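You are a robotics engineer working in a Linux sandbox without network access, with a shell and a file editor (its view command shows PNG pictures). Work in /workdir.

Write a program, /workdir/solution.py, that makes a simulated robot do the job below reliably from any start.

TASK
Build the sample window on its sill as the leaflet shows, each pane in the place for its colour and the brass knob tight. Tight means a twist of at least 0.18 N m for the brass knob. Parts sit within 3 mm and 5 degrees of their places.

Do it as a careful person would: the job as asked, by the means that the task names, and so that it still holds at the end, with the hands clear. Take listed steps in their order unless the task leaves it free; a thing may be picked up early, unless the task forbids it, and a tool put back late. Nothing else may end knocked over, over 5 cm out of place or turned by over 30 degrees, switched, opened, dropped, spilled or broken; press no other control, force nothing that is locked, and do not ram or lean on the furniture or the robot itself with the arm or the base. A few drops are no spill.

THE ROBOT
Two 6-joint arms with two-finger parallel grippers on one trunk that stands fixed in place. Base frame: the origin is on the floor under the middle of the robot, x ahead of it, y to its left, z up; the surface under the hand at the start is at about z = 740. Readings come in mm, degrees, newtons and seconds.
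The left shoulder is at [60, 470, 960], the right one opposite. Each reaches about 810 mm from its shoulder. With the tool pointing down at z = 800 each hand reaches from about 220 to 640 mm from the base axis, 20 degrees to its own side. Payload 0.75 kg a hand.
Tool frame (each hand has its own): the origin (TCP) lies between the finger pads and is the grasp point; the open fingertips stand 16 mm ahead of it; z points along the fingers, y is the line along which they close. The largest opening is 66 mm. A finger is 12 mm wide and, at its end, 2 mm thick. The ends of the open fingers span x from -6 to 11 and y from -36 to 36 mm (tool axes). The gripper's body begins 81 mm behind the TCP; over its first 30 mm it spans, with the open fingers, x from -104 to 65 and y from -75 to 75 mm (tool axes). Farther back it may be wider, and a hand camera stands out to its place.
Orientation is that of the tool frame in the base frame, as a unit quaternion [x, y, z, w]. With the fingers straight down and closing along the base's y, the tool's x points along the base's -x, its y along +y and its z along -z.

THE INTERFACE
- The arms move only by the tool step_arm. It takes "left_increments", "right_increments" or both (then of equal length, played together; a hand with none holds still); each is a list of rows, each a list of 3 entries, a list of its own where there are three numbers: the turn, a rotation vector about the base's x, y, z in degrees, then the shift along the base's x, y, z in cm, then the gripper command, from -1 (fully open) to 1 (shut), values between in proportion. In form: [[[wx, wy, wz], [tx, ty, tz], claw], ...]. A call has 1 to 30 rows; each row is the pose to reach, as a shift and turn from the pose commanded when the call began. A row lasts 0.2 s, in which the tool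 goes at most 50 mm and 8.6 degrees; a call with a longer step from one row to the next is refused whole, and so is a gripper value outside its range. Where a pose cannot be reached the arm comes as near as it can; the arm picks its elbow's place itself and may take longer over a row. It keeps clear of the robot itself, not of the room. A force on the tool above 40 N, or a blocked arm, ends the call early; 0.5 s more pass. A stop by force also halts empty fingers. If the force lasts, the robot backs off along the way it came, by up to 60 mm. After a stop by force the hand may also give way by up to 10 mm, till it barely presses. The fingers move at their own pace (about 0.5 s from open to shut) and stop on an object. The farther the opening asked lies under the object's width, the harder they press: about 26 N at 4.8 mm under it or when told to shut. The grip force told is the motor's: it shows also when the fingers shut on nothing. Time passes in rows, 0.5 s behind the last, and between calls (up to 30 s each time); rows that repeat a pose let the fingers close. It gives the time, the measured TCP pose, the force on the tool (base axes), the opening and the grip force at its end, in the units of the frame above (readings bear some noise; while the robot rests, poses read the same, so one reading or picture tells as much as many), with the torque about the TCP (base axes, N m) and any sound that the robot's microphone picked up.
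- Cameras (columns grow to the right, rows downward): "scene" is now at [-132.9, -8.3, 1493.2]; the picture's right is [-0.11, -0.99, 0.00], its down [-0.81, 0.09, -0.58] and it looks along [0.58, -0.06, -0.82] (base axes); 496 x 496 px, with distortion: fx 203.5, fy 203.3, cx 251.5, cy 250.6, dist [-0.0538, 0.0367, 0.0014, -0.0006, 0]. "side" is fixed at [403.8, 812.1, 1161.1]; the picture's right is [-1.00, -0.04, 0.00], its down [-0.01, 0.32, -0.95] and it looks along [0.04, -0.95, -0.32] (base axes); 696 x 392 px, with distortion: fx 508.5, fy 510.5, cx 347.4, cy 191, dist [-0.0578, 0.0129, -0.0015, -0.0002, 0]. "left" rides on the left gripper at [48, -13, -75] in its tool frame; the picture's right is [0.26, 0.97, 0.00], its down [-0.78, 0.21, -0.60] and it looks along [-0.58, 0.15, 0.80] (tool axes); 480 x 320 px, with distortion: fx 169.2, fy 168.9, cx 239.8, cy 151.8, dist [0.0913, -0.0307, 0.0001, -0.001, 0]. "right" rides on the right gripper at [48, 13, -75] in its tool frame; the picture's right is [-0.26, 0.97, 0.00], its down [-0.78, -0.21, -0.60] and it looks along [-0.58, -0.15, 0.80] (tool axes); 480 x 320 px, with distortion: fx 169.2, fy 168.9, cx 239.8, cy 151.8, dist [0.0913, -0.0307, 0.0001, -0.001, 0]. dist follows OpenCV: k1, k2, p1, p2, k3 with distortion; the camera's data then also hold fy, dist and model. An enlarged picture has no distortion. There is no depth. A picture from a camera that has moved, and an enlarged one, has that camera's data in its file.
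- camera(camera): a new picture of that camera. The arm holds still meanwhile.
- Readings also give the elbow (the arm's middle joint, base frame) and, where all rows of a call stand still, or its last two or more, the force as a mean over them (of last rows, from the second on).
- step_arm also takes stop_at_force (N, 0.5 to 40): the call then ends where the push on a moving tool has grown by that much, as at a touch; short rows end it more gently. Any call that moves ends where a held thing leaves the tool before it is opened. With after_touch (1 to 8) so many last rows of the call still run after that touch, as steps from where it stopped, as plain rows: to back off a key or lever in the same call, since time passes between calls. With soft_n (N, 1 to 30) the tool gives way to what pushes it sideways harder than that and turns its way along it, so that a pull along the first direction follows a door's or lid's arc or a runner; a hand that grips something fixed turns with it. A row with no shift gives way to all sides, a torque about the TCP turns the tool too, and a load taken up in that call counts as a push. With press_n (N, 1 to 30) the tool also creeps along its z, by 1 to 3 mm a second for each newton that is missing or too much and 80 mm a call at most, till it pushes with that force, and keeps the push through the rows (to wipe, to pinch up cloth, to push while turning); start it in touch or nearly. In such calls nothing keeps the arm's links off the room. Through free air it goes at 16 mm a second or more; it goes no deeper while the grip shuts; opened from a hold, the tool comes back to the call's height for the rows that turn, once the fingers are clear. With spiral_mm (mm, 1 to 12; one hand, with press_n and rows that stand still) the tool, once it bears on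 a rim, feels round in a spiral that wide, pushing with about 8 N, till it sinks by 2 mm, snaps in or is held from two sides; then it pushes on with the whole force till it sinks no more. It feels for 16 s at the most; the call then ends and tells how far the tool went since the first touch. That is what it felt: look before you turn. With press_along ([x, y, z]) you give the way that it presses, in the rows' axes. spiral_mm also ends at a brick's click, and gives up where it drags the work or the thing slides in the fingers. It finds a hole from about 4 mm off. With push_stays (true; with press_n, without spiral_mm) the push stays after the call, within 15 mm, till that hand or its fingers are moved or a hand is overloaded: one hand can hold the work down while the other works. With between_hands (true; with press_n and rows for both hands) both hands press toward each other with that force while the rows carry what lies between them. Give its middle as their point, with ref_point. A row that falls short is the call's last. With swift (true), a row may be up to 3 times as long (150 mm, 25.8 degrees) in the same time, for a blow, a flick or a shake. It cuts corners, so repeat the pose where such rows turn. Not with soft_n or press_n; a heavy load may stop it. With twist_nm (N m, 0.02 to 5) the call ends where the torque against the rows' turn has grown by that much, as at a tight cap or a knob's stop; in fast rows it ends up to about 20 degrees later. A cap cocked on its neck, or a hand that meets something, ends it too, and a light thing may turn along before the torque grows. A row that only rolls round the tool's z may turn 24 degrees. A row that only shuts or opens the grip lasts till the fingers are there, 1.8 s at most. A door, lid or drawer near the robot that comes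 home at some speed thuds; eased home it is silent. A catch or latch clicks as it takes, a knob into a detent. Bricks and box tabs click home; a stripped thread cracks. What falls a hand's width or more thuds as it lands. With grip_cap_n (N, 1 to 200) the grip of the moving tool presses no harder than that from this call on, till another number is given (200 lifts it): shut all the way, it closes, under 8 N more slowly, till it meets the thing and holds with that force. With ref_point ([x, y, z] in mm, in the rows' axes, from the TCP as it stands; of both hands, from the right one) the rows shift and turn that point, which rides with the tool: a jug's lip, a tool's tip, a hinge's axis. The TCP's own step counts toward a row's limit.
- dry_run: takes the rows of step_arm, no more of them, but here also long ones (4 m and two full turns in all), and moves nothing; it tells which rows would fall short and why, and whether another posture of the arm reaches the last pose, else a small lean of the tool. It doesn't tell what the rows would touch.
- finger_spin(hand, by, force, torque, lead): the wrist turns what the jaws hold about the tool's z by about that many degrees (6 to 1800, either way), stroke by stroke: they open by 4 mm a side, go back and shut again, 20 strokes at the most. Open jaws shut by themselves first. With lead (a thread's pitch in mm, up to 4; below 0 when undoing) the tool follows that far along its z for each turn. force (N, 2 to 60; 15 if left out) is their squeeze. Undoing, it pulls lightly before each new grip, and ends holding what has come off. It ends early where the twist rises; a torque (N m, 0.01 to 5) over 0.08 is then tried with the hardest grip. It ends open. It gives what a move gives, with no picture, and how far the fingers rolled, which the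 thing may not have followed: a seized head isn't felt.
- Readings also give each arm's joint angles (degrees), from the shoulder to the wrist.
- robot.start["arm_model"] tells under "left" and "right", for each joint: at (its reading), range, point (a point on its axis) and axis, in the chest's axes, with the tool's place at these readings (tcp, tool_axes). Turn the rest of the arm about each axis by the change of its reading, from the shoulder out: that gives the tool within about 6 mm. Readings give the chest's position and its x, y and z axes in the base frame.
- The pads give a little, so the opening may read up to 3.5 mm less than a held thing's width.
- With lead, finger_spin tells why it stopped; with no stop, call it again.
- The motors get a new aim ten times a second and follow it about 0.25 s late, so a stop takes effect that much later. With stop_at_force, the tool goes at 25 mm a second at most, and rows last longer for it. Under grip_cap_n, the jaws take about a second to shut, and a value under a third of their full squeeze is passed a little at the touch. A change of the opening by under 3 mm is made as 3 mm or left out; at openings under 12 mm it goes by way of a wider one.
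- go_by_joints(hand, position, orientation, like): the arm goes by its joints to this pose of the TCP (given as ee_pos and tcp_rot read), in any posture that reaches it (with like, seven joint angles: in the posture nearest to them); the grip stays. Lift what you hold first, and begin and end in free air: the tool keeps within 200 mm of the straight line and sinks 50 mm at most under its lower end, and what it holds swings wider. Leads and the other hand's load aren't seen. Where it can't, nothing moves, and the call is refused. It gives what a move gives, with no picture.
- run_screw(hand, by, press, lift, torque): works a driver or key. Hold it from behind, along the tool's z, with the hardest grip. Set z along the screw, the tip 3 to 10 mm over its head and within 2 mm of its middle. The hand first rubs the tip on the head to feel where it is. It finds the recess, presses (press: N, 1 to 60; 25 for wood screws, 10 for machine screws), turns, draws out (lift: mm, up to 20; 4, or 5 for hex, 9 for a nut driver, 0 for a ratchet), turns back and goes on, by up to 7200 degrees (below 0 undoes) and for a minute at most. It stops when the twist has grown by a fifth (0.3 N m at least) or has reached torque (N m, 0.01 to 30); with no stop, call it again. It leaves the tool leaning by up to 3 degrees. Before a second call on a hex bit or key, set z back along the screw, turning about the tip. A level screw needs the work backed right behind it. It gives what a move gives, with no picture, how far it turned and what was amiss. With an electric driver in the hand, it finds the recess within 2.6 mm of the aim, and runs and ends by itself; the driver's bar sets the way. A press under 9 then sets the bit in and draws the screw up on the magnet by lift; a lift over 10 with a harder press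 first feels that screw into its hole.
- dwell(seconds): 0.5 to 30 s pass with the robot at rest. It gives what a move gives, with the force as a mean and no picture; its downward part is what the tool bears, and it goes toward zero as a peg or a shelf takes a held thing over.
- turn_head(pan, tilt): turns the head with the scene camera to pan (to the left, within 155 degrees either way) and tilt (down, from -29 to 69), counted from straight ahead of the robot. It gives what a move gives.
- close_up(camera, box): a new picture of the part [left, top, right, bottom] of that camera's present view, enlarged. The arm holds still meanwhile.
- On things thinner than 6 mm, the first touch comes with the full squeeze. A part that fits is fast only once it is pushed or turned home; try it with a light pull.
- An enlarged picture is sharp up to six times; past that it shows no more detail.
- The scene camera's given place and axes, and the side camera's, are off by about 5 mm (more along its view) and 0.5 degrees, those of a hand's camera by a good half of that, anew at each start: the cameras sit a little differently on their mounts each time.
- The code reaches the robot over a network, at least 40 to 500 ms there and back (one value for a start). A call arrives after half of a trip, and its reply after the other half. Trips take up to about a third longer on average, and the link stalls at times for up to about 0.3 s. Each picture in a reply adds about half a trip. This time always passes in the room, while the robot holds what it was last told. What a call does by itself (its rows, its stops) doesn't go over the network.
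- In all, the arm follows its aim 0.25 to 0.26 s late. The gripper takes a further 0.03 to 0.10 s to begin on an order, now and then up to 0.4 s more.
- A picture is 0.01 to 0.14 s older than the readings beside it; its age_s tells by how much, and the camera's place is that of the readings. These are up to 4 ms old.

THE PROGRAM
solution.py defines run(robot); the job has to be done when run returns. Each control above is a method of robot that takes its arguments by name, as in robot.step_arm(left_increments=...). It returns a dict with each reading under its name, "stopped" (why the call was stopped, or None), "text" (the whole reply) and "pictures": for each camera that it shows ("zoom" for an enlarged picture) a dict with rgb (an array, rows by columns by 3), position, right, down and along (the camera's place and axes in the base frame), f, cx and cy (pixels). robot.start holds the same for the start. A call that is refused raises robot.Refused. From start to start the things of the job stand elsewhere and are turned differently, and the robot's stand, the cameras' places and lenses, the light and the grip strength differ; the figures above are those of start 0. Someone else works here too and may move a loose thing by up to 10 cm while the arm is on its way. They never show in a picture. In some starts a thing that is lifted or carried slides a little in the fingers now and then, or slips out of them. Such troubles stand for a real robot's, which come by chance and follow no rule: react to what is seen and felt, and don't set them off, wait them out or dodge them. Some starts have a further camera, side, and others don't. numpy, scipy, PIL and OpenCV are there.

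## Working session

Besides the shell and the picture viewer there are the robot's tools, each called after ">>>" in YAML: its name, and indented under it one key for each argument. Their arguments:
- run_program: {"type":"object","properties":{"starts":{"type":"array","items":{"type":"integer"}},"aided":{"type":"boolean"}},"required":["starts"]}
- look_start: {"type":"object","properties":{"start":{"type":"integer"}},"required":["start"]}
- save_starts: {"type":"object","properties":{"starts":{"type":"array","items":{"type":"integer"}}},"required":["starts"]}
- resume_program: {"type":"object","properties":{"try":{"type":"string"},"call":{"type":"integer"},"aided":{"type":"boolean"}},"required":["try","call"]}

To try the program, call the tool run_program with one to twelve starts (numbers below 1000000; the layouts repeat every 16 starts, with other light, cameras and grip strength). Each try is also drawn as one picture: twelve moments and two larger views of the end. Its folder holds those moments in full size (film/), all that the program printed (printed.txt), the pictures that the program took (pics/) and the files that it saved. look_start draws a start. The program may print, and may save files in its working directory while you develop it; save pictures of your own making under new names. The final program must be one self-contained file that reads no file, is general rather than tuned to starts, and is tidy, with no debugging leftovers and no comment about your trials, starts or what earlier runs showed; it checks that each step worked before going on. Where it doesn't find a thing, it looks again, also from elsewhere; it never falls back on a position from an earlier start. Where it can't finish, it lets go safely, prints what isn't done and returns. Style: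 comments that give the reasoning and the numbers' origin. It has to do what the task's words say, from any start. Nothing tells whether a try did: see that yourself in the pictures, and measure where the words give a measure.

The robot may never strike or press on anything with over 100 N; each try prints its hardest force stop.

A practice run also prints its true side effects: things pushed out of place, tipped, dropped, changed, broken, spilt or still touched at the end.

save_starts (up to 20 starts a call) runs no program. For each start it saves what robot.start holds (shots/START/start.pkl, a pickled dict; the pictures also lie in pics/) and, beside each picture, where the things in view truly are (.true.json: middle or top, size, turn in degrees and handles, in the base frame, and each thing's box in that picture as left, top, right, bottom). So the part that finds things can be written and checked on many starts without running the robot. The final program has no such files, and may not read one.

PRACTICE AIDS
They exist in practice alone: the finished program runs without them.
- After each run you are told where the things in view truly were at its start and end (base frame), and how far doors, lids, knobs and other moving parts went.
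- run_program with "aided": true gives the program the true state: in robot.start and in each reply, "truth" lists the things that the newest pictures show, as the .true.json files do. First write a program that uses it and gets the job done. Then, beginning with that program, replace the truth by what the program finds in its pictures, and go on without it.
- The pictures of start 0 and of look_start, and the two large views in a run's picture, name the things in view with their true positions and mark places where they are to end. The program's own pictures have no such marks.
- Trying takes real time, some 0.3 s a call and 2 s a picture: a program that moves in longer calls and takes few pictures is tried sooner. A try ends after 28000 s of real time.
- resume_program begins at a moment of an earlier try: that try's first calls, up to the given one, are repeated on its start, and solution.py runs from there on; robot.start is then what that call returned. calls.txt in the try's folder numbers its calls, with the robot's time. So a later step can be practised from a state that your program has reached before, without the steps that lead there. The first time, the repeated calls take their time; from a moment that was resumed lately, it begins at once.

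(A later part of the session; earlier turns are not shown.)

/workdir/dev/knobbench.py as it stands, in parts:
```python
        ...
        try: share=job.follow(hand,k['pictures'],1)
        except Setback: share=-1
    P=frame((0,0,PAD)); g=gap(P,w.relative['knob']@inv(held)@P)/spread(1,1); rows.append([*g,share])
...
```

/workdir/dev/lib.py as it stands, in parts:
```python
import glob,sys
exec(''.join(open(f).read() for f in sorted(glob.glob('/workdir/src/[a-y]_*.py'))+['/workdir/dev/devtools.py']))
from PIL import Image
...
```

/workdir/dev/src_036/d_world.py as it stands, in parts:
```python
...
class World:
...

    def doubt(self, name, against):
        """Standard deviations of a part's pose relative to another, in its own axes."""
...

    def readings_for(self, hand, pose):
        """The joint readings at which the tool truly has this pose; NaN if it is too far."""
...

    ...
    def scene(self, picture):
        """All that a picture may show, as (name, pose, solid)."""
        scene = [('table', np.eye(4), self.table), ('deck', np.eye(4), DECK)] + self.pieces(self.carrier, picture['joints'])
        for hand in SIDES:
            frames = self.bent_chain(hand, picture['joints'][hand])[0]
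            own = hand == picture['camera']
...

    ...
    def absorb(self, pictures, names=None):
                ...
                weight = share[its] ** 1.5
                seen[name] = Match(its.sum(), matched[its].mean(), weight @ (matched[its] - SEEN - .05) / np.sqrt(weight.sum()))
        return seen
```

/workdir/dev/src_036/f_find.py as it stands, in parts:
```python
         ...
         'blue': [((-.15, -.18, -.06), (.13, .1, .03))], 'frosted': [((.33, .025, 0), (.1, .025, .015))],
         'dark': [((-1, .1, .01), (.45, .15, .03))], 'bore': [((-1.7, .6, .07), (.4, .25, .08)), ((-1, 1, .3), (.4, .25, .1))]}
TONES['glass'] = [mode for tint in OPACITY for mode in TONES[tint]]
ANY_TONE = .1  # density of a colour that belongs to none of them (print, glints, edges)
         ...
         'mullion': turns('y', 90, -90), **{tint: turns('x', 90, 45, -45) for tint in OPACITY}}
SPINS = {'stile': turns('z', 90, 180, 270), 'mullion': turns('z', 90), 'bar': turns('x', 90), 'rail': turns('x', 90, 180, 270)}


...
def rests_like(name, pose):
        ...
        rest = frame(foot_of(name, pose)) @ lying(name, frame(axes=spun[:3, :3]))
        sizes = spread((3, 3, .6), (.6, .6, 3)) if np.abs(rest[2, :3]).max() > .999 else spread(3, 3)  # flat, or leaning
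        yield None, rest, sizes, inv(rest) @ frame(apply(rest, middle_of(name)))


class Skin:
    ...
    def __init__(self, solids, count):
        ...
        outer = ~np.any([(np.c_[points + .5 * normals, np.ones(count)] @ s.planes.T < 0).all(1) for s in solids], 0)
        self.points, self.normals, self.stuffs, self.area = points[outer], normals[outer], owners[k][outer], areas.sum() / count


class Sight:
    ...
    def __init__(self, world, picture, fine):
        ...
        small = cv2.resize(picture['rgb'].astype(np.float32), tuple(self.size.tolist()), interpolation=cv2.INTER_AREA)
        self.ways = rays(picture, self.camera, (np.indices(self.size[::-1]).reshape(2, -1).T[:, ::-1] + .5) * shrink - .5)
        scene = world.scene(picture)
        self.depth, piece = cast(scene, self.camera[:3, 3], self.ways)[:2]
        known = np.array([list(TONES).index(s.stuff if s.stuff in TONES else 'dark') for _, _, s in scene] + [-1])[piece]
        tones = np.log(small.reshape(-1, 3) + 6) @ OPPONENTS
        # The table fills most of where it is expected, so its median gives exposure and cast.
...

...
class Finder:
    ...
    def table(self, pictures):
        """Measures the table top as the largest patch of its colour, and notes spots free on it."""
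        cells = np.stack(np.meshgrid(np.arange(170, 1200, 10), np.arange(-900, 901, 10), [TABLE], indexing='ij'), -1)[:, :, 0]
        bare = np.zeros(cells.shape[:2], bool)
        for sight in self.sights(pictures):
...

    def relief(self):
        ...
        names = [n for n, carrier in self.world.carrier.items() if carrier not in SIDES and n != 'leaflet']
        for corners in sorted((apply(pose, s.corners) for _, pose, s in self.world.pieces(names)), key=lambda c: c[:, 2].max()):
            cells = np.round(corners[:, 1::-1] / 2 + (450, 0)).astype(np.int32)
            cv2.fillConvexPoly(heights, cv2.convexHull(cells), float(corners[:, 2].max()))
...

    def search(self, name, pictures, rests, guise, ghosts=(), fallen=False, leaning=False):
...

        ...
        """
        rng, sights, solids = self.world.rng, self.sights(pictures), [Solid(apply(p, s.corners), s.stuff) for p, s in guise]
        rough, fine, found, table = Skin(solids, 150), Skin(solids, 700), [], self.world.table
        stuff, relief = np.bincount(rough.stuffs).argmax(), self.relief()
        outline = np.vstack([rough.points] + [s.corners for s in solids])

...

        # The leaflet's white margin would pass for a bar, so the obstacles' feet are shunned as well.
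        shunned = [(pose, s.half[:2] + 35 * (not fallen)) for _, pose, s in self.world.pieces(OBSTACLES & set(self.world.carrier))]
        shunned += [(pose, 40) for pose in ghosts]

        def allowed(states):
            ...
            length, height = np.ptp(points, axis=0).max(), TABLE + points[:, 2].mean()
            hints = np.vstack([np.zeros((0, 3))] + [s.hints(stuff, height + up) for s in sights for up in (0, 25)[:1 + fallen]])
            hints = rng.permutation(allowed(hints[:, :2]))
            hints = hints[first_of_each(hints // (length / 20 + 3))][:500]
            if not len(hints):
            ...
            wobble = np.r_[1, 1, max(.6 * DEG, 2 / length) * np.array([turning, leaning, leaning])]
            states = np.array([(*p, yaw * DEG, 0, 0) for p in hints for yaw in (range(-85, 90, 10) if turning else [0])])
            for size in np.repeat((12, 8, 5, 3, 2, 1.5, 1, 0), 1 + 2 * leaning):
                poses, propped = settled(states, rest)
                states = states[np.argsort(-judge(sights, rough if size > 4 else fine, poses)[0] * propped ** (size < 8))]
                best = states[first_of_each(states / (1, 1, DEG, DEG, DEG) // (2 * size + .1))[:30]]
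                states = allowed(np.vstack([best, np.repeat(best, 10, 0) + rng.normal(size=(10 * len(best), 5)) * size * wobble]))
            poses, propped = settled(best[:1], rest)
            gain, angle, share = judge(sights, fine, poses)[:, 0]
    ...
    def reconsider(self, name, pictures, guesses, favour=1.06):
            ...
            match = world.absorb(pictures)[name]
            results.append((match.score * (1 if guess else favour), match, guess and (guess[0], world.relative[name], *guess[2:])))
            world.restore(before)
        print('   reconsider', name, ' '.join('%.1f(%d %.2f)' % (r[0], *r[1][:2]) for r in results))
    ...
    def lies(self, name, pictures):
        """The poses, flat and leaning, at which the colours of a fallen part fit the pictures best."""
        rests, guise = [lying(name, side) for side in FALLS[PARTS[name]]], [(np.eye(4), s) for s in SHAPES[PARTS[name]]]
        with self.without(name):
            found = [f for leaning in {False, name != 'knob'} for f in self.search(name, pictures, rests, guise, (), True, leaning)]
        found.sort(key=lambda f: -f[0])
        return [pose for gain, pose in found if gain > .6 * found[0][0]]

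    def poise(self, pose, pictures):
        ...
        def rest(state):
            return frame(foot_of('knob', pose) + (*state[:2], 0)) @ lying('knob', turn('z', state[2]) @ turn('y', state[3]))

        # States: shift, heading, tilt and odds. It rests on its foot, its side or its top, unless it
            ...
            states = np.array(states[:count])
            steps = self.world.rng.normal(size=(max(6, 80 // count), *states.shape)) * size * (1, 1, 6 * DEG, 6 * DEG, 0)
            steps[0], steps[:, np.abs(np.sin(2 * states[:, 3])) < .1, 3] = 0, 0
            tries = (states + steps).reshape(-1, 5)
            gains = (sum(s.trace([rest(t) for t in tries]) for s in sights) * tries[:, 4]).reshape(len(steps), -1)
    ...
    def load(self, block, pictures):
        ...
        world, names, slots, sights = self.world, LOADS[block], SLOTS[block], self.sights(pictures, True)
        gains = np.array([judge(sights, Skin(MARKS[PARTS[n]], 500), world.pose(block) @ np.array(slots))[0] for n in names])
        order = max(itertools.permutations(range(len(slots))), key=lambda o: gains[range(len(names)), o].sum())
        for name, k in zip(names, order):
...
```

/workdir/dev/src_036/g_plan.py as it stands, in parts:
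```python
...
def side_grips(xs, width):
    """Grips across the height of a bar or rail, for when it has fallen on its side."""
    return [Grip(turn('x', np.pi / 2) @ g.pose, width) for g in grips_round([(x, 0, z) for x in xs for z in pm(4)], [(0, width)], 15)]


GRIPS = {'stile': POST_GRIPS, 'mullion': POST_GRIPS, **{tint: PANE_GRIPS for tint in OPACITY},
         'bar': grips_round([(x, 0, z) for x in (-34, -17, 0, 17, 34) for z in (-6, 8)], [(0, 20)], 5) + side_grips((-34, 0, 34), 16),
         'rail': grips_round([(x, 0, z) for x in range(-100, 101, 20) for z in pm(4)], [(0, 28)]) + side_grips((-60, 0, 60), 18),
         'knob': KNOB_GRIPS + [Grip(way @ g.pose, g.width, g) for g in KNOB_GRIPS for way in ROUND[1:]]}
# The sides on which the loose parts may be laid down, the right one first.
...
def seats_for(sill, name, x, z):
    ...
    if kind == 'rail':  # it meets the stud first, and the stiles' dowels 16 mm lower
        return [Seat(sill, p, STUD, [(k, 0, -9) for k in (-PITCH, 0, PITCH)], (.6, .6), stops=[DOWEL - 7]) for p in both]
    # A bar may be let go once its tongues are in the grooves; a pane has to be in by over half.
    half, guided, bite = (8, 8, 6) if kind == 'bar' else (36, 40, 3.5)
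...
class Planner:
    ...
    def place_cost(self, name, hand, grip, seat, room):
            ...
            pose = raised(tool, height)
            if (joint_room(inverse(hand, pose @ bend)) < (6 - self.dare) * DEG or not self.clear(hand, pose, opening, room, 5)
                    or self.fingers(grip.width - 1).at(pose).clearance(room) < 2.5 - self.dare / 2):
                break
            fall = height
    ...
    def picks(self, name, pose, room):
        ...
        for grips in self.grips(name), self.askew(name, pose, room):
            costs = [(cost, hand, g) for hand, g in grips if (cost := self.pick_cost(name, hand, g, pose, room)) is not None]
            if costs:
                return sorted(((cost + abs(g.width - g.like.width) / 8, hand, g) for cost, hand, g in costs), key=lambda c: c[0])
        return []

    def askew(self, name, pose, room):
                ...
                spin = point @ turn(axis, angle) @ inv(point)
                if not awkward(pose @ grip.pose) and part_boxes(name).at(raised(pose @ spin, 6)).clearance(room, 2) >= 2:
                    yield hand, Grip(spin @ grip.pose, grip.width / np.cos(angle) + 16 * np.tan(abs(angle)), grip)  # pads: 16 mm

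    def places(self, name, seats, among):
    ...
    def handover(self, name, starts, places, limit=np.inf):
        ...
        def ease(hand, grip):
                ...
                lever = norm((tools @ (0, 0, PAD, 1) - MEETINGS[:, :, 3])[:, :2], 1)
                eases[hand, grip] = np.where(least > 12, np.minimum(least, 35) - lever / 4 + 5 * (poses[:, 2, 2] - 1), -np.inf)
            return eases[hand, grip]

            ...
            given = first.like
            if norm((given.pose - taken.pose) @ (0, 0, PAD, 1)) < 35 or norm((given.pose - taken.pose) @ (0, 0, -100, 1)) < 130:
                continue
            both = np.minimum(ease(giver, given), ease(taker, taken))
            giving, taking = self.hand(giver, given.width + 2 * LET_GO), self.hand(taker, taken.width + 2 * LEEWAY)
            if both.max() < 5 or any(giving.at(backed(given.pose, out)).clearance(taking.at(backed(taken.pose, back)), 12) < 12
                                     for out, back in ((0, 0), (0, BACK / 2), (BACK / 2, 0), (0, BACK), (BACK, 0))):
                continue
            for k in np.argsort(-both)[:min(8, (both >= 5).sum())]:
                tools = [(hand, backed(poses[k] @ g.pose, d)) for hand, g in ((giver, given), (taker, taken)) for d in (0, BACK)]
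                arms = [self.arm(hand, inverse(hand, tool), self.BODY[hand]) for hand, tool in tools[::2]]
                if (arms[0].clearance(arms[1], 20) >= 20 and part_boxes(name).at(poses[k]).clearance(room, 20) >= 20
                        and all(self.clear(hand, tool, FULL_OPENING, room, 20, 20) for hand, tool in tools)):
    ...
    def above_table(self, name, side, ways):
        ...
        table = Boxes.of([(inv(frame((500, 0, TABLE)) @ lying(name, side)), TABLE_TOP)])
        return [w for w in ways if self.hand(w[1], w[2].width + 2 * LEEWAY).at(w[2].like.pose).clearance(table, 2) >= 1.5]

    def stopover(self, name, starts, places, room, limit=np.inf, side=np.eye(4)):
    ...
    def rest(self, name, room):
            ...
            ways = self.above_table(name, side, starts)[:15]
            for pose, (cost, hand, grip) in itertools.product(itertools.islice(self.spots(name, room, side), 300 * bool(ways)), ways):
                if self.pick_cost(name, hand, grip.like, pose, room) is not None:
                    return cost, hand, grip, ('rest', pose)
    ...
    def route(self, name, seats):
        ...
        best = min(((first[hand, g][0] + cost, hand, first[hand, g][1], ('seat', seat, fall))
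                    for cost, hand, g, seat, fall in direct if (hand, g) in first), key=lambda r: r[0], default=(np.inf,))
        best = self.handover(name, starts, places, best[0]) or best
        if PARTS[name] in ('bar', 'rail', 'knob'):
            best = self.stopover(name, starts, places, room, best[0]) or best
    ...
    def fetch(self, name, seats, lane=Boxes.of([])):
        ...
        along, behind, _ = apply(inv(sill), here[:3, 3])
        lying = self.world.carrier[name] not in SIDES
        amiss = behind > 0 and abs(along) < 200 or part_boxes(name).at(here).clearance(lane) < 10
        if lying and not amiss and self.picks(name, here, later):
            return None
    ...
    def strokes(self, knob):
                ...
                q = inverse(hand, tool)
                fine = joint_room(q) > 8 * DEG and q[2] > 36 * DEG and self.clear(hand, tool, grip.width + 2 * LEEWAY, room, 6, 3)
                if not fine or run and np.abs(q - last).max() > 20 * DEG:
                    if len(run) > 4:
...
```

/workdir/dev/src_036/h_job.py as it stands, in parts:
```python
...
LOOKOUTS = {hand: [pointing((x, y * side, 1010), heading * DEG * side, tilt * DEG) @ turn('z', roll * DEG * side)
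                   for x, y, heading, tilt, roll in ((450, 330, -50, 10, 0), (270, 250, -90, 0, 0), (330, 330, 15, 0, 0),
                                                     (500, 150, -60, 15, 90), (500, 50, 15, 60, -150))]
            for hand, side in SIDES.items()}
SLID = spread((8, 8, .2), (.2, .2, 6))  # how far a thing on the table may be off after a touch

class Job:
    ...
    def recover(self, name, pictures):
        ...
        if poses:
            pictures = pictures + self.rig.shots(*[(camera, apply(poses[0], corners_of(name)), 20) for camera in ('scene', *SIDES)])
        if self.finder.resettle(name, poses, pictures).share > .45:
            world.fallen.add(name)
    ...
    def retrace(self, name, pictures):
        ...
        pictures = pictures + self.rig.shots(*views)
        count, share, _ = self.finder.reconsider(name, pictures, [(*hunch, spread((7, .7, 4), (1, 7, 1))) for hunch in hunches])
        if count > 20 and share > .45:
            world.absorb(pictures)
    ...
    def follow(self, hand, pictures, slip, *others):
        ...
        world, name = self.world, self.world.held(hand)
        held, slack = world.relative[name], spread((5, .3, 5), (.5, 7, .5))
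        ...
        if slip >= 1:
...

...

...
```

```bash
cd /workdir; cat > /tmp/e1.py <<'E'
exec(open('dev/ed.py').read())
edit('d_world.py',
("""        scene = [('table', np.eye(4), self.table), ('deck', np.eye(4), DECK)] + self.pieces(self.carrier, picture['joints'])
""","""        scene = [('table', np.eye(4), self.table), ('deck', np.eye(4), DECK)]
        scene += self.pieces(self.carrier, picture['joints'])
"""),
("""                seen[name] = Match(its.sum(), matched[its].mean(), weight @ (matched[its] - SEEN - .05) / np.sqrt(weight.sum()))
""","""                score = weight @ (matched[its] - SEEN - .05) / np.sqrt(weight.sum())
                seen[name] = Match(its.sum(), matched[its].mean(), score)
"""),
(("    def doubt(self, name, against):","    def readings_for"),""))
edit('f_find.py',
("""(.45, .15, .03))], 'bore':""","""(.45, .15, .03))],
         'bore':"""),
("""'mullion': turns('z', 90), 'bar': turns('x', 90), 'rail': turns('x', 90, 180, 270)}""","""'mullion': turns('z', 90),
         'bar': turns('x', 90), 'rail': turns('x', 90, 180, 270)}"""),
("""        sizes = spread((3, 3, .6), (.6, .6, 3)) if np.abs(rest[2, :3]).max() > .999 else spread(3, 3)  # flat, or leaning
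""","""        flat = np.abs(rest[2, :3]).max() > .999
        sizes = spread((3, 3, .6), (.6, .6, 3)) if flat else spread(3, 3)
"""),
("""        self.points, self.normals, self.stuffs, self.area = points[outer], normals[outer], owners[k][outer], areas.sum() / count
""","""        self.points, self.normals, self.stuffs = points[outer], normals[outer], owners[k][outer]
        self.area = areas.sum() / count
"""),
("""        self.ways = rays(picture, self.camera, (np.indices(self.size[::-1]).reshape(2, -1).T[:, ::-1] + .5) * shrink - .5)
""","""        pixels = np.indices(self.size[::-1]).reshape(2, -1).T[:, ::-1]
        self.ways = rays(picture, self.camera, (pixels + .5) * shrink - .5)
"""),
("""        known = np.array([list(TONES).index(s.stuff if s.stuff in TONES else 'dark') for _, _, s in scene] + [-1])[piece]
""","""        stuffs = [list(TONES).index(s.stuff if s.stuff in TONES else 'dark') for _, _, s in scene]
        known = np.array(stuffs + [-1])[piece]
"""),
("""        cells = np.stack(np.meshgrid(np.arange(170, 1200, 10), np.arange(-900, 901, 10), [TABLE], indexing='ij'), -1)[:, :, 0]
""","""        cells = np.array([[(x, y, TABLE) for y in range(-900, 901, 10)] for x in range(170, 1200, 10)])
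"""),
("""        for corners in sorted((apply(pose, s.corners) for _, pose, s in self.world.pieces(names)), key=lambda c: c[:, 2].max()):
""","""        solids = [apply(pose, s.corners) for _, pose, s in self.world.pieces(names)]
        for corners in sorted(solids, key=lambda c: c[:, 2].max()):
"""),
("""        rng, sights, solids = self.world.rng, self.sights(pictures), [Solid(apply(p, s.corners), s.stuff) for p, s in guise]
        rough, fine, found, table = Skin(solids, 150), Skin(solids, 700), [], self.world.table
""","""        rng, table, sights = self.world.rng, self.world.table, self.sights(pictures)
        solids = [Solid(apply(pose, s.corners), s.stuff) for pose, s in guise]
        rough, fine, found = Skin(solids, 150), Skin(solids, 700), []
"""),
("""        shunned = [(pose, s.half[:2] + 35 * (not fallen)) for _, pose, s in self.world.pieces(OBSTACLES & set(self.world.carrier))]
        shunned += [(pose, 40) for pose in ghosts]
""","""        obstacles = self.world.pieces(OBSTACLES & set(self.world.carrier))
        shunned = [(pose, s.half[:2] + 35 * (not fallen)) for _, pose, s in obstacles] + [(pose, 40) for pose in ghosts]
"""),
("""            hints = np.vstack([np.zeros((0, 3))] + [s.hints(stuff, height + up) for s in sights for up in (0, 25)[:1 + fallen]])
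            hints = rng.permutation(allowed(hints[:, :2]))
""","""            hints = [s.hints(stuff, height + up) for s in sights for up in (0, 25)[:1 + fallen]]
            hints = rng.permutation(allowed(np.vstack([np.zeros((0, 3))] + hints)[:, :2]))
"""),
("""            states = np.array([(*p, yaw * DEG, 0, 0) for p in hints for yaw in (range(-85, 90, 10) if turning else [0])])
""","""            yaws = np.radians(range(-85, 90, 10) if turning else [0])
            states = np.array([(*p, yaw, 0, 0) for p in hints for yaw in yaws])
            # The 30 best states breed in ever smaller steps (mm).
"""),
("""                states = states[np.argsort(-judge(sights, rough if size > 4 else fine, poses)[0] * propped ** (size < 8))]
""","""                gains = judge(sights, rough if size > 4 else fine, poses)[0]
                states = states[np.argsort(-gains * propped ** (size < 8))]
"""),
("""                states = allowed(np.vstack([best, np.repeat(best, 10, 0) + rng.normal(size=(10 * len(best), 5)) * size * wobble]))
""","""                brood = np.repeat(best, 10, 0) + rng.normal(size=(10 * len(best), 5)) * size * wobble
                states = allowed(np.vstack([best, brood]))
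"""),
("""            results.append((match.score * (1 if guess else favour), match, guess and (guess[0], world.relative[name], *guess[2:])))
""","""            fitted = guess and (guess[0], world.relative[name], *guess[2:])
            results.append((match.score * (1 if guess else favour), match, fitted))
"""),
("""        rests, guise = [lying(name, side) for side in FALLS[PARTS[name]]], [(np.eye(4), s) for s in SHAPES[PARTS[name]]]
""","""        rests = [lying(name, side) for side in FALLS[PARTS[name]]]
        guise = [(np.eye(4), s) for s in SHAPES[PARTS[name]]]
"""),
("""            found = [f for leaning in {False, name != 'knob'} for f in self.search(name, pictures, rests, guise, (), True, leaning)]
""","""            found = [f for leaning in {False, name != 'knob'}
                     for f in self.search(name, pictures, rests, guise, fallen=True, leaning=leaning)]
"""),
("""            return frame(foot_of('knob', pose) + (*state[:2], 0)) @ lying('knob', turn('z', state[2]) @ turn('y', state[3]))
""","""            side = turn('z', state[2]) @ turn('y', state[3])
            return frame(foot_of('knob', pose) + (*state[:2], 0)) @ lying('knob', side)
"""),
("""            steps = self.world.rng.normal(size=(max(6, 80 // count), *states.shape)) * size * (1, 1, 6 * DEG, 6 * DEG, 0)
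""","""            steps = self.world.rng.normal(size=(max(6, 80 // count), *states.shape))
            steps *= size * np.array([1, 1, 6 * DEG, 6 * DEG, 0])
"""),
("""        gains = np.array([judge(sights, Skin(MARKS[PARTS[n]], 500), world.pose(block) @ np.array(slots))[0] for n in names])
""","""        poses = world.pose(block) @ np.array(slots)
        gains = np.array([judge(sights, Skin(MARKS[PARTS[n]], 500), poses)[0] for n in names])
"""))
edit('g_plan.py',
("""    return [Grip(turn('x', np.pi / 2) @ g.pose, width) for g in grips_round([(x, 0, z) for x in xs for z in pm(4)], [(0, width)], 15)]
""","""    grips = grips_round([(x, 0, z) for x in xs for z in pm(4)], [(0, width)], 15)
    return [Grip(turn('x', np.pi / 2) @ g.pose, width) for g in grips]
"""),
("""[(0, 20)], 5) + side_grips""","""[(0, 20)], 5)
         + side_grips"""),
("""[(0, 28)]) + side_grips""","""[(0, 28)])
         + side_grips"""),
("""        return [Seat(sill, p, STUD, [(k, 0, -9) for k in (-PITCH, 0, PITCH)], (.6, .6), stops=[DOWEL - 7]) for p in both]
""","""        holes = [(k, 0, -9) for k in (-PITCH, 0, PITCH)]
        return [Seat(sill, p, STUD, holes, (.6, .6), stops=[DOWEL - 7]) for p in both]
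"""),
("""* DEG or not self.clear(hand, pose, opening, room, 5)
""","""* DEG
                    or not self.clear(hand, pose, opening, room, 5)
"""),
("""            costs = [(cost, hand, g) for hand, g in grips if (cost := self.pick_cost(name, hand, g, pose, room)) is not None]
            if costs:
                return sorted(((cost + abs(g.width - g.like.width) / 8, hand, g) for cost, hand, g in costs), key=lambda c: c[0])
""","""            costs = [(cost + abs(g.width - g.like.width) / 8, hand, g) for hand, g in grips
                     if (cost := self.pick_cost(name, hand, g, pose, room)) is not None]
            if costs:
                return sorted(costs, key=lambda c: c[0])
"""),
("""                if not awkward(pose @ grip.pose) and part_boxes(name).at(raised(pose @ spin, 6)).clearance(room, 2) >= 2:
                    yield hand, Grip(spin @ grip.pose, grip.width / np.cos(angle) + 16 * np.tan(abs(angle)), grip)  # pads: 16 mm
""","""                squared = raised(pose @ spin, 6)  # where the pads turn it to
                if not awkward(pose @ grip.pose) and part_boxes(name).at(squared).clearance(room, 2) >= 2:
                    width = grip.width / np.cos(angle) + 16 * np.tan(abs(angle))  # the pads are 16 mm across
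                    yield hand, Grip(spin @ grip.pose, width, grip)
"""),
("""                eases[hand, grip] = np.where(least > 12, np.minimum(least, 35) - lever / 4 + 5 * (poses[:, 2, 2] - 1), -np.inf)
""","""                worth = np.minimum(least, 35) - lever / 4 + 5 * (poses[:, 2, 2] - 1)
                eases[hand, grip] = np.where(least > 12, worth, -np.inf)
"""),
("""            if norm((given.pose - taken.pose) @ (0, 0, PAD, 1)) < 35 or norm((given.pose - taken.pose) @ (0, 0, -100, 1)) < 130:
                continue
""","""            apart = given.pose - taken.pose
            if norm(apart @ (0, 0, PAD, 1)) < 35 or norm(apart @ (0, 0, -100, 1)) < 130:  # pads or bodies too close
                continue
"""),
("""            if both.max() < 5 or any(giving.at(backed(given.pose, out)).clearance(taking.at(backed(taken.pose, back)), 12) < 12
                                     for out, back in ((0, 0), (0, BACK / 2), (BACK / 2, 0), (0, BACK), (BACK, 0))):
                continue
""","""            gaps = (giving.at(backed(given.pose, out)).clearance(taking.at(backed(taken.pose, back)), 12)
                    for out, back in ((0, 0), (0, BACK / 2), (BACK / 2, 0), (0, BACK), (BACK, 0)))
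            if both.max() < 5 or any(clear < 12 for clear in gaps):
                continue
"""),
("""                tools = [(hand, backed(poses[k] @ g.pose, d)) for hand, g in ((giver, given), (taker, taken)) for d in (0, BACK)]
""","""                tools = [(hand, backed(poses[k] @ g.pose, d))
                         for hand, g in ((giver, given), (taker, taken)) for d in (0, BACK)]
"""),
("""        return [w for w in ways if self.hand(w[1], w[2].width + 2 * LEEWAY).at(w[2].like.pose).clearance(table, 2) >= 1.5]
""","""        return [(cost, hand, g, *more) for cost, hand, g, *more in ways
                if self.hand(hand, g.width + 2 * LEEWAY).at(g.like.pose).clearance(table, 2) >= 1.5]
"""),
("""            for pose, (cost, hand, grip) in itertools.product(itertools.islice(self.spots(name, room, side), 300 * bool(ways)), ways):
""","""            poses = itertools.islice(self.spots(name, room, side), 300 if ways else 0)
            for pose, (cost, hand, grip) in itertools.product(poses, ways):
"""),
("""                    for cost, hand, g, seat, fall in direct if (hand, g) in first), key=lambda r: r[0], default=(np.inf,))
""","""                    for cost, hand, g, seat, fall in direct if (hand, g) in first),
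                   key=lambda r: r[0], default=(np.inf,))
"""),
("""                fine = joint_room(q) > 8 * DEG and q[2] > 36 * DEG and self.clear(hand, tool, grip.width + 2 * LEEWAY, room, 6, 3)
""","""                fine = (joint_room(q) > 8 * DEG and q[2] > 36 * DEG  # a straighter elbow follows poorly
                        and self.clear(hand, tool, grip.width + 2 * LEEWAY, room, 6, 3))
"""),
("""        lying = self.world.carrier[name] not in SIDES
        amiss""","""        amiss"""),
("if lying and not amiss and","if self.world.carrier[name] not in SIDES and not amiss and"))
edit('h_job.py',
("""                   for x, y, heading, tilt, roll in ((450, 330, -50, 10, 0), (270, 250, -90, 0, 0), (330, 330, 15, 0, 0),
                                                     (500, 150, -60, 15, 90), (500, 50, 15, 60, -150))]
""","""                   for x, y, heading, tilt, roll in ((450, 330, -50, 10, 0), (270, 250, -90, 0, 0),
                                                     (330, 330, 15, 0, 0), (500, 150, -60, 15, 90),
                                                     (500, 50, 15, 60, -150))]
"""),
("""            pictures = pictures + self.rig.shots(*[(camera, apply(poses[0], corners_of(name)), 20) for camera in ('scene', *SIDES)])
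""","""            corners = apply(poses[0], corners_of(name))
            pictures = pictures + self.rig.shots(*[(camera, corners, 20) for camera in ('scene', *SIDES)])
"""),
("""        count, share, _ = self.finder.reconsider(name, pictures, [(*hunch, spread((7, .7, 4), (1, 7, 1))) for hunch in hunches])
""","""        guesses = [(*hunch, spread((7, .7, 4), (1, 7, 1))) for hunch in hunches]
        count, share, _ = self.finder.reconsider(name, pictures, guesses)
"""),
("""            self.finder.reconsider(name, pictures, [(hand, pose, slack, inv(pose) @ frame((0, 0, PAD))) for pose in guesses])
        share = self.absorb(pictures, (name, slack, inv(world.relative[name]) @ frame((0, 0, PAD))), *others)
""","""            self.finder.reconsider(name, pictures, [(hand, pose, slack, inv(pose) @ pads) for pose in guesses])
        share = self.absorb(pictures, (name, slack, inv(world.relative[name]) @ pads), *others)
"""),
("""        held, slack = world.relative[name], spread((5, .3, 5), (.5, 7, .5))
        world.loosen(name, spread(slip, slip), inv(held) @ frame((0, 0, PAD)))
""","""        held, pads, slack = world.relative[name], frame((0, 0, PAD)), spread((5, .3, 5), (.5, 7, .5))
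        world.loosen(name, spread(slip, slip), inv(held) @ pads)
"""),
("""            pictures = self.watch(hand, name, apply(world.pose(name) @ grip.pose, [(0, y, PAD) for y in pm(grip.width)]))
            carrier = world.carrier[name]
""","""            flanks = apply(world.pose(name) @ grip.pose, [(0, y, PAD) for y in pm(grip.width)])
            pictures, carrier = self.watch(hand, name, flanks), world.carrier[name]
"""),
("""            rig.reach(hand, raised(pose, height) @ inv(world.relative[name]), [world.relative[name][:3, 3]], tolerance, 4)
""","""            held = world.relative[name]
            rig.reach(hand, raised(pose, height) @ inv(held), [held[:3, 3]], tolerance, 4)
"""),
("""            share = self.follow(hand, rig.shots(('scene', apply(world.pose('sill'), corners_of('sill'))), ('scene', mouths, 50),
                                                (hand,), (hand, mouths, 25)), slip, ('sill', SLID / 2))
            print('      seen %.2f' % share, off().ravel(), 'tilt', gap(world.pose('sill') @ seat.relative, world.pose(name))[3:] / DEG,
                  'hand', gap""","""            pictures = rig.shots(('scene', apply(world.pose('sill'), corners_of('sill'))), ('scene', mouths, 50),
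                                 (hand,), (hand, mouths, 25))
            share = self.follow(hand, pictures, slip, ('sill', SLID / 2))
            print('      seen %.2f' % share, off().ravel(), 'tilt', gap(world.pose('sill') @ seat.relative, world.pose(name))[3:] / DEG, 'hand', gap"""),
("""                trim += rig.swoop(hand, tool(seat.entry + height), trim, apply(world.relative[name], seat.leading)) / min(swoops, 6)
""","""                tips = apply(world.relative[name], seat.leading)
                trim += rig.swoop(hand, tool(seat.entry + height), trim, tips) / min(swoops, 6)
"""),
("""        held = world.relative[name]
        self.go(hand, seat.hover @ inv(held))
""","""        held = world.relative[name]  # dbg
        self.go(hand, seat.hover @ inv(world.relative[name]))
"""),
("""            force = rig.reply[hand + '_gripper_force']
""","""            force = rig.reply[hand + '_gripper_force']  # dbg
"""),
("""                print('SETBACK', setback)
""","""                print(f'Setback: {setback}.')
"""))
import re,glob
for f in glob.glob('src/[a-y]_*.py'):
    L=open(f).read().split('\n')
    L=[l+'  # dbg' if re.search(r'\bprint\(',l) and 'Setback: ' not in l else l for l in L]
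    open(f,'w').write('\n'.join(L))
E
python3 /tmp/e1.py; cat > dev/final.sh <<'E'
#!/bin/bash
cd /workdir; cat src/[a-z]_*.py | grep -v '  # dbg$' > solution.py; python3 -m py_compile solution.py && wc -l solution.py
E
chmod +x dev/final.sh; dev/final.sh; awk 'length>120' solution.py; grep -n "print" solution.py
```

```text
2439 solution.py
901:ANY_TONE = .1  # density of a colour that belongs to none of them (print, glints, edges)
2393:                print(f'Setback: {setback}.')
2435:                print(f'Stopped, because {setback}.')
2439:    print(f'Not done: {"; ".join(faults)}.' if faults else 'The window is built and the knob is tight.')
```

```bash
cd /workdir; cat > /tmp/e2.py <<'E'
exec(open('dev/ed.py').read())
edit('h_job.py',
("""        plan = self.planner.strokes(stud(0))
""","""        if world.carrier.get('knob') != 'sill':
            self.fit(*STEPS[-1])
        plan = self.planner.strokes(stud(0))
"""),
("""< SEEN:
            raise Setback('the knob is not on its stud')
""","""< SEEN:
            self.hunches['knob'] = [('sill', world.relative['knob'])]
            world.forget('knob')
            raise Setback('the knob is not on its stud')
"""),
("""            except (Setback, self.robot.Refused) as setback:
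""","""            # A part that is lost in mid-step gives a KeyError, a pose beyond all reach a ValueError.
            except (Setback, self.robot.Refused, KeyError, ValueError) as setback:
                if isinstance(setback, (KeyError, ValueError)): __import__('traceback').print_exc(file=__import__('sys').stdout)  # dbg
"""))
E
python3 /tmp/e2.py; dev/mk.sh dev/t_a.py 99
```

```text
2591 solution.py
```

>>> run_program:
  starts: [81,87,89,93]

```text
start 81: the program ran to its end; ended at 1903 s after 1047 calls; force stops 0; side effects: none; picture: runs/037_start81/film.png
truly, at the start (base frame, mm): window stile middle [489.0, 216.0, 837.0], turned -96.0 degrees; window mullion middle [419.0, 223.0, 845.0], turned -96.0 degrees; window stile middle [350.0, 230.0, 837.0], turned 84.0 degrees; frosted pane middle [554.0, -334.0, 781.0], turned -90.0 degrees; bronze pane middle [454.0, -334.0, 781.0], turned -90.0 degrees; tinted pane middle [604.0, -333.0, 781.0], turned -90.0 degrees; solar pane middle [504.0, -334.0, 781.0], turned -90.0 degrees; glazing bar middle [340.0, 367.0, 748.0], turned -174.0 degrees; glazing bar middle [294.0, -259.0, 748.0], turned 122.0 degrees; head rail middle [381.0, -78.0, 749.0], turned -86.0 degrees; brass knob middle [287.0, 2.0, 752.0], turned 103.0 degrees; window sill middle [475.0, -60.0, 755.0], turned -90.0 degrees; post block middle [419.0, 223.0, 754.0], turned -96.0 degrees; pane block middle [529.0, -334.0, 750.0], turned -90.0 degrees; leaflet middle [763.0, 43.0, 873.0], turned -84.0 degrees
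truly, at the end (base frame, mm): window stile middle [475.0, 64.0, 839.0], turned -90.0 degrees; window mullion middle [475.0, -60.0, 848.0], turned -92.0 degrees; window stile middle [475.0, -184.0, 839.0], turned 90.0 degrees; frosted pane middle [475.0, 2.0, 802.0], turned -90.0 degrees; bronze pane middle [475.0, -122.0, 802.0], turned -90.0 degrees; tinted pane middle [475.0, 2.0, 884.0], turned -90.0 degrees; solar pane middle [475.0, -122.0, 884.0], turned -90.0 degrees; glazing bar middle [475.0, 3.0, 843.0], turned -90.0 degrees; glazing bar middle [475.0, -122.0, 843.0], turned -90.0 degrees; head rail middle [475.0, -60.0, 926.0], turned 90.0 degrees; brass knob middle [475.0, -60.0, 947.0], turned -10.0 degrees; pane block middle [529.0, -334.0, 750.0], turned -90.0 degrees; post block middle [419.0, 223.0, 754.0], turned -96.0 degrees

start 87: the program ran to its end; ended at 2025 s after 1108 calls; force stops 0; side effects: none; picture: runs/037_start87/film.png
truly, at the start (base frame, mm): window stile middle [569.0, 196.0, 837.0], turned -73.0 degrees; window mullion middle [503.0, 176.0, 845.0], turned -73.0 degrees; window stile middle [436.0, 155.0, 837.0], turned 107.0 degrees; frosted pane middle [570.0, -405.0, 781.0], turned -72.0 degrees; bronze pane middle [475.0, -436.0, 781.0], turned -72.0 degrees; tinted pane middle [617.0, -389.0, 781.0], turned -72.0 degrees; solar pane middle [522.0, -420.0, 781.0], turned -72.0 degrees; glazing bar middle [282.0, -97.0, 748.0], turned -77.0 degrees; glazing bar middle [582.0, -158.0, 748.0], turned -100.0 degrees; head rail middle [361.0, -74.0, 749.0], turned 92.0 degrees; brass knob middle [573.0, 4.0, 752.0], turned -34.0 degrees; pane block middle [546.0, -413.0, 750.0], turned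 -72.0 degrees; window sill middle [475.0, -110.0, 755.0], turned -90.0 degrees
truly, at the end (base frame, mm): window stile middle [475.0, 14.0, 839.0], turned -90.0 degrees; window mullion middle [475.0, -110.0, 848.0], turned -92.0 degrees; window stile middle [475.0, -234.0, 839.0], turned 90.0 degrees; frosted pane middle [475.0, -48.0, 802.0], turned -90.0 degrees; bronze pane middle [475.0, -172.0, 802.0], turned -90.0 degrees; tinted pane middle [475.0, -48.0, 884.0], turned 90.0 degrees; solar pane middle [475.0, -172.0, 884.0], turned 90.0 degrees; glazing bar middle [475.0, -172.0, 843.0], turned 90.0 degrees; glazing bar middle [475.0, -48.0, 843.0], turned -90.0 degrees; head rail middle [475.0, -110.0, 926.0], turned 90.0 degrees; brass knob middle [475.0, -110.0, 947.0], turned -30.0 degrees; pane block middle [548.0, -412.0, 750.0], turned -72.0 degrees

start 89: the program ran to its end; ended at 1708 s after 1077 calls; force stops 0; side effects: none; picture: runs/037_start89/film.png
truly, at the start (base frame, mm): window stile middle [505.0, 191.0, 837.0], turned -103.0 degrees; window mullion middle [436.0, 206.0, 845.0], turned -103.0 degrees; window stile middle [368.0, 222.0, 837.0], turned 77.0 degrees; frosted pane middle [623.0, -443.0, 781.0], turned -67.0 degrees; bronze pane middle [531.0, -483.0, 781.0], turned -67.0 degrees; tinted pane middle [669.0, -423.0, 781.0], turned -67.0 degrees; solar pane middle [577.0, -463.0, 781.0], turned -67.0 degrees; glazing bar middle [629.0, -88.0, 748.0], turned 98.0 degrees; glazing bar middle [438.0, -549.0, 748.0], turned -83.0 degrees; head rail middle [410.0, -112.0, 749.0], turned -99.0 degrees; brass knob middle [392.0, -370.0, 752.0], turned 35.0 degrees; pane block middle [600.0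, -453.0, 750.0], turned -67.0 degrees; post block middle [436.0, 206.0, 754.0], turned -103.0 degrees
truly, at the end (base frame, mm): window stile middle [525.0, 14.0, 839.0], turned -90.0 degrees; window mullion middle [525.0, -110.0, 848.0], turned -92.0 degrees; window stile middle [525.0, -234.0, 840.0], turned 90.0 degrees; frosted pane middle [525.0, -47.0, 802.0], turned 90.0 degrees; bronze pane middle [525.0, -172.0, 802.0], turned -90.0 degrees; tinted pane middle [525.0, -48.0, 884.0], turned 90.0 degrees; solar pane middle [525.0, -172.0, 884.0], turned 90.0 degrees; glazing bar middle [525.0, -172.0, 843.0], turned 90.0 degrees; glazing bar middle [525.0, -48.0, 843.0], turned 90.0 degrees; head rail middle [525.0, -110.0, 926.0], turned -90.0 degrees; brass knob middle [526.0, -110.0, 947.0], turned -38.0 degrees; post block middle [437.0, 206.0, 754.0], turned -103.0 degrees; pane block middle [598.0, -454.0, 750.0], turned -67.0 degrees

start 93: the program ran to its end; ended at 2095 s after 1176 calls; force stops 0; side effects: none; picture: runs/037_start93/film.png
truly, at the start (base frame, mm): window stile middle [573.0, 324.0, 837.0], turned -93.0 degrees; window mullion middle [503.0, 328.0, 845.0], turned -93.0 degrees; window stile middle [434.0, 332.0, 837.0], turned 87.0 degrees; frosted pane middle [422.0, -286.0, 781.0], turned -65.0 degrees; bronze pane middle [331.0, -328.0, 781.0], turned -65.0 degrees; tinted pane middle [467.0, -264.0, 781.0], turned -65.0 degrees; solar pane middle [376.0, -307.0, 781.0], turned -65.0 degrees; glazing bar middle [234.0, 22.0, 748.0], turned -116.0 degrees; glazing bar middle [559.0, -126.0, 748.0], turned 40.0 degrees; head rail middle [312.0, 104.0, 749.0], turned 94.0 degrees; brass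 knob middle [326.0, 410.0, 752.0], turned 152.0 degrees; pane block middle [399.0, -296.0, 750.0], turned -65.0 degrees; window sill middle [425.0, 40.0, 755.0], turned -90.0 degrees; post block middle [503.0, 328.0, 754.0], turned -93.0 degrees
truly, at the end (base frame, mm): window stile middle [425.0, -84.0, 839.0], turned 89.0 degrees; window mullion middle [425.0, 40.0, 848.0], turned -92.0 degrees; window stile middle [425.0, 164.0, 839.0], turned -90.0 degrees; frosted pane middle [425.0, 102.0, 802.0], turned -90.0 degrees; bronze pane middle [425.0, -22.0, 802.0], turned -90.0 degrees; tinted pane middle [425.0, 102.0, 884.0], turned -90.0 degrees; solar pane middle [424.0, -22.0, 884.0], turned -89.0 degrees; glazing bar middle [425.0, -22.0, 843.0], turned 90.0 degrees; glazing bar middle [425.0, 102.0, 843.0], turned -90.0 degrees; head rail middle [425.0, 40.0, 926.0], turned 90.0 degrees; brass knob middle [424.0, 40.0, 947.0], turned -159.0 degrees; pane block middle [399.0, -296.0, 750.0], turned -65.0 degrees; post block middle [503.0, 328.0, 754.0], turned -93.0 degrees
```

```bash
cd /workdir; for s in 81 87 89 93; do echo == $s; grep -n "Setback\|GAVE\|UNDONE\|MOVED\|SHIFTED\|CAUGHT\|MISSED\|Traceback\|knob height\|^pull\|^push\|^fetch\|pulled" runs/037_start$s/printed.txt | cut -c1-170; done
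```

```text
== 81
192:   SHIFTED bronze 0.56 0.77 [ 0.14  0.37 -0.61 -0.58 -1.1   0.21]
272:   CAUGHT 144.40183099252744
376:   SHIFTED green 0.67 0.84 [ 0.14 -0.03  0.1  -0.35 -0.38 -0.11]
421:   SHIFTED blue 0.55 0.74 [ 0.37  0.06 -0.41 -1.08  0.21  0.04]
452:   MISSED
600:   knob height 0.3577772305046665 twist [0.37 0.22 0.26 0.2 ]
603:UNDONE []
== 87
54:fetch second bar R w20 at(0,8) tilt 20 az 80 camup [ 290. -260.]
58:   MOVED second bar 0.06689204020390599 [-66.51  47.8   -0.48   0.04   0.05  -5.49]
59:Setback: the second bar is not where it was.
81:fetch second bar R w20 at(34,8) tilt 45 az 74 camdn [ 320. -260.]
110:fetch knob R w27 at(0,16) tilt 35 az 46 camdn [260.  20.]
297:   SHIFTED bronze 0.57 0.78 [ 1.02  0.59 -0.76 -0.16  1.08  0.02]
464:   MISSED
689:   knob height -0.5895391146307247 twist [0.26 0.29 0.49 0.42]
692:UNDONE []
== 89
52:fetch second bar R w44 at(0,8) tilt 35 az 54 camdn [320. -20.]
242:   SHIFTED bronze 0.52 0.68 [ 0.49  0.25 -0.38 -0.7   0.23  0.14]
637:   knob height -0.038062019032054195 twist [0.32 0.32 0.28 0.26]
640:UNDONE []
== 93
52:fetch first bar R w20 at(0,8) tilt 20 az 41 camdn [ 290. -180.]
563:   MOVED rail 0.1367228031128816 [-50.28  33.82  -0.22  -0.05  -0.04   0.58]
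564:Setback: the rail is not where it was.
619:   CAUGHT 14.450762568426569
709:   knob height 0.2621949449960539 twist [0.25 0.36 0.24 0.28]
712:UNDONE []
```

View /workdir/runs/037_start89/film.png

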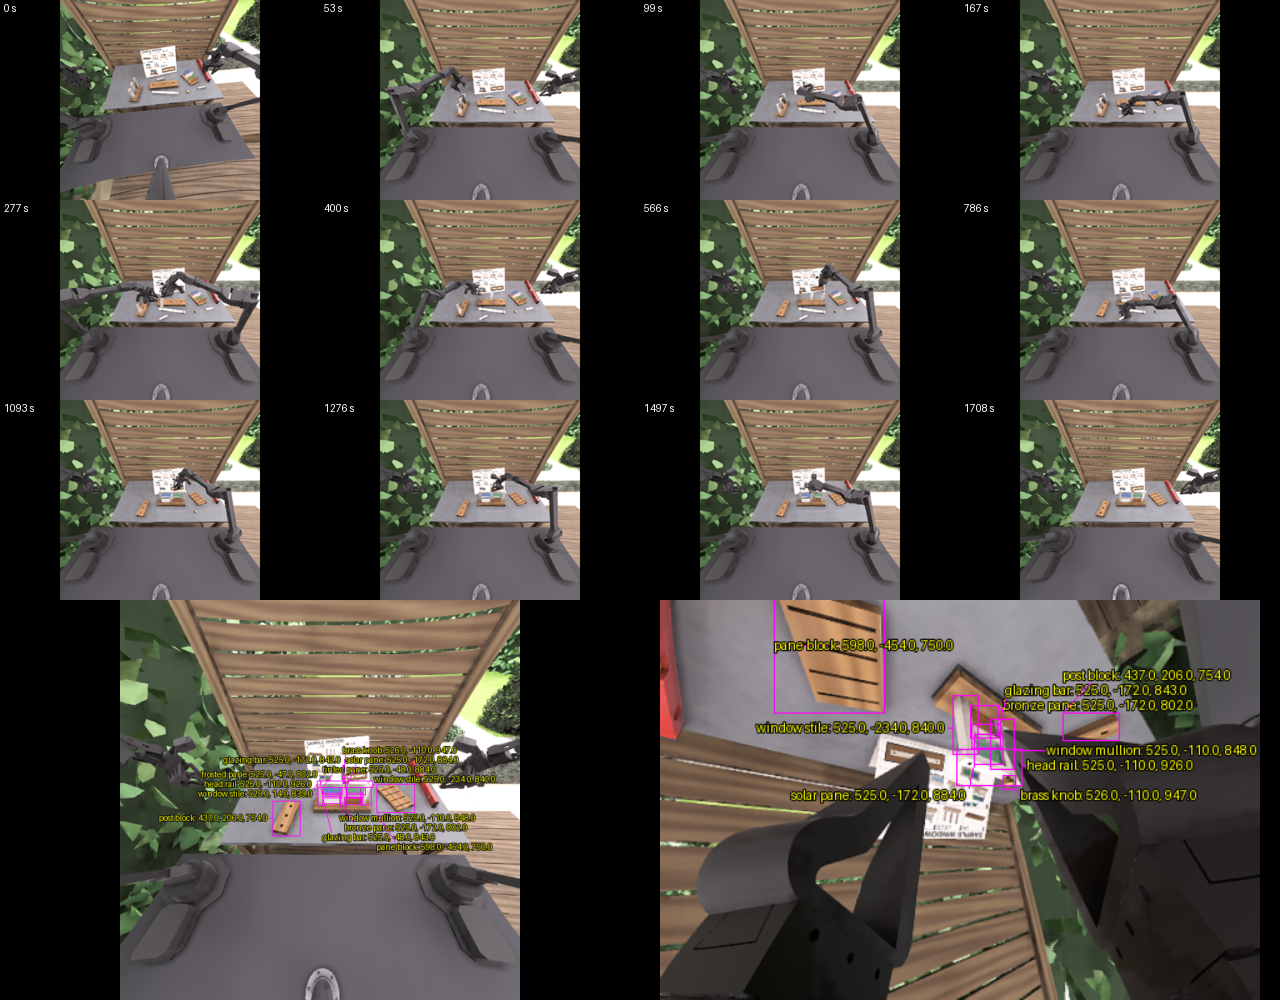

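```bash
cd /workdir; ps aux --sort=-%cpu | head -5 | cut -c1-150; ls -ld --time-style=full-iso runs/037_*/ runs/037_*/state_00.pkl runs/037_*/state_end.pkl runs/037_*/film.png; df -h /workdir | tail -1; du -sh runs; grep -h "^== " runs/037_start93/printed.txt | tr '\n' ' '
```

```text
USER       PID %CPU %MEM    VSZ   RSS TTY      STAT START   TIME COMMAND
root        51  0.4  0.0      0     0 ?        S    Dec25   4:16 [kswapd0]
root         1  0.4  0.3  69288 15604 ?        S<Ll Dec25   3:54 /process_api --firecracker-init --addr 0.0.0.0:2024 --max-ws-buffer-size 32768 --bloc
root     17242  0.2  0.0      0     0 ?        I    05:01   1:14 [kdamond.0]
drwxr-xr-x 4 agent agent   12288 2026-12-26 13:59:00.976322739 +0000 runs/037_start81/
-rw-r--r-- 1 agent agent 1219024 1970-01-01 00:00:00.000000000 +0000 runs/037_start81/film.png
-rw-r--r-- 1 agent agent  215140 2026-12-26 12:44:59.364484251 +0000 runs/037_start81/state_00.pkl
-rw-r--r-- 1 agent agent  231086 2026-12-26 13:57:12.092320117 +0000 runs/037_start81/state_end.pkl
drwxr-xr-x 4 agent agent   16384 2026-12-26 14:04:03.312335492 +0000 runs/037_start87/
-rw-r--r-- 1 agent agent 1182888 1970-01-01 00:00:00.000000000 +0000 runs/037_start87/film.png
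-rw-r--r-- 1 agent agent  215140 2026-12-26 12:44:55.158888513 +0000 runs/037_start87/state_00.pkl
-rw-r--r-- 1 agent agent  231086 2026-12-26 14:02:19.756697586 +0000 runs/037_start87/state_end.pkl
drwxr-xr-x 4 agent agent   16384 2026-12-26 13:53:55.736309865 +0000 runs/037_start89/
-rw-r--r-- 1 agent agent 1179042 1970-01-01 00:00:00.000000000 +0000 runs/037_start89/film.png
-rw-r--r-- 1 agent agent  215140 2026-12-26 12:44:56.147544280 +0000 runs/037_start89/state_00.pkl
-rw-r--r-- 1 agent agent  230155 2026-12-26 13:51:58.878088799 +0000 runs/037_start89/state_end.pkl
drwxr-xr-x 4 agent agent   16384 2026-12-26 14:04:26.116336453 +0000 runs/037_start93/
-rw-r--r-- 1 agent agent 1186657 1970-01-01 00:00:00.000000000 +0000 runs/037_start93/film.png
-rw-r--r-- 1 agent agent  215140 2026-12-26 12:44:49.895828659 +0000 runs/037_start93/state_00.pkl
-rw-r--r-- 1 agent agent  230451 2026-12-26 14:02:42.307781246 +0000 runs/037_start93/state_end.pkl
/dev/vda        252G   19G   63G  24% /
17G	runs
== 00 (call 0, 0 s) == 01 (call 46, 108 s) == 02 (call 46, 108 s) == 03 (call 79, 195 s) == 04 (call 79, 195 s) == 05 (call 79, 195 s) == 06 (call 79, 195 s) == 07 (call 79, 195 s) == 08 (call 146, 311 s) == 09 (call 205, 388 s) == 10 (call 296, 528 s) == 11 (call 356, 625 s) == 12 (call 451, 782 s) == 13 (call 545, 970 s) == 14 (call 640, 1132 s) == 15 (call 696, 1210 s) == 16 (call 754, 1297 s) == 17 (call 851, 1436 s) == 18 (call 905, 1526 s) == end (call 1172, 2087 s) 
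```

```bash
cd /workdir; for d in runs/027_* runs/029_* runs/030_* runs/031_*; do echo $d $(date -r $d/state_00.pkl +%H:%M) $(date -r $d/state_end.pkl +%H:%M) $(grep "^== end" $d/printed.txt); done
```

```text
runs/027_start36 02:51
runs/027_start37 02:51 03:16 == end (call 984, 1511 s)
runs/027_start38 02:52 03:18 == end (call 925, 1708 s)
runs/027_start39 02:52
runs/027_start40 02:51
runs/027_start41 02:51 03:21 == end (call 1130, 1770 s)
runs/027_start42 02:52
runs/027_start43 02:52 03:25 == end (call 1168, 2271 s)
runs/029_start44 04:08
runs/029_start45 04:08
runs/029_start46 04:08
runs/029_start47 04:08
runs/029_start48 04:07
runs/029_start49 04:08
runs/029_start50 04:07
runs/029_start51 04:08
runs/029_start56 04:08
runs/029_start57 04:08
runs/029_start58 04:08
runs/029_start59 04:08
runs/030_start60 05:30 05:50 == end (call 715, 990 s)
runs/030_start61 05:30 06:07 == end (call 1082, 2109 s)
runs/030_start62 05:30 06:03 == end (call 1049, 1872 s)
runs/030_start63 05:30 06:10 == end (call 1469, 2173 s)
runs/031_start64 06:25 07:30 == end (call 1653, 2963 s)
runs/031_start65 06:25 06:56 == end (call 855, 1338 s)
runs/031_start72 06:25 07:54 == end (call 2418, 4350 s)
runs/031_start76 06:25 07:15 == end (call 1293, 2285 s)date: runs/027_start36/state_end.pkl: No such file or directory
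date: runs/027_start39/state_end.pkl: No such file or directory
date: runs/027_start40/state_end.pkl: No such file or directory
date: runs/027_start42/state_end.pkl: No such file or directory
date: runs/029_start44/state_end.pkl: No such file or directory
date: runs/029_start45/state_end.pkl: No such file or directory
date: runs/029_start46/state_end.pkl: No such file or directory
date: runs/029_start47/state_end.pkl: No such file or directory
date: runs/029_start48/state_end.pkl: No such file or directory
date: runs/029_start49/state_end.pkl: No such file or directory
date: runs/029_start50/state_end.pkl: No such file or directory
date: runs/029_start51/state_end.pkl: No such file or directory
date: runs/029_start56/state_end.pkl: No such file or directory
date: runs/029_start57/state_end.pkl: No such file or directory
date: runs/029_start58/state_end.pkl: No such file or directory
date: runs/029_start59/state_end.pkl: No such file or directory
```

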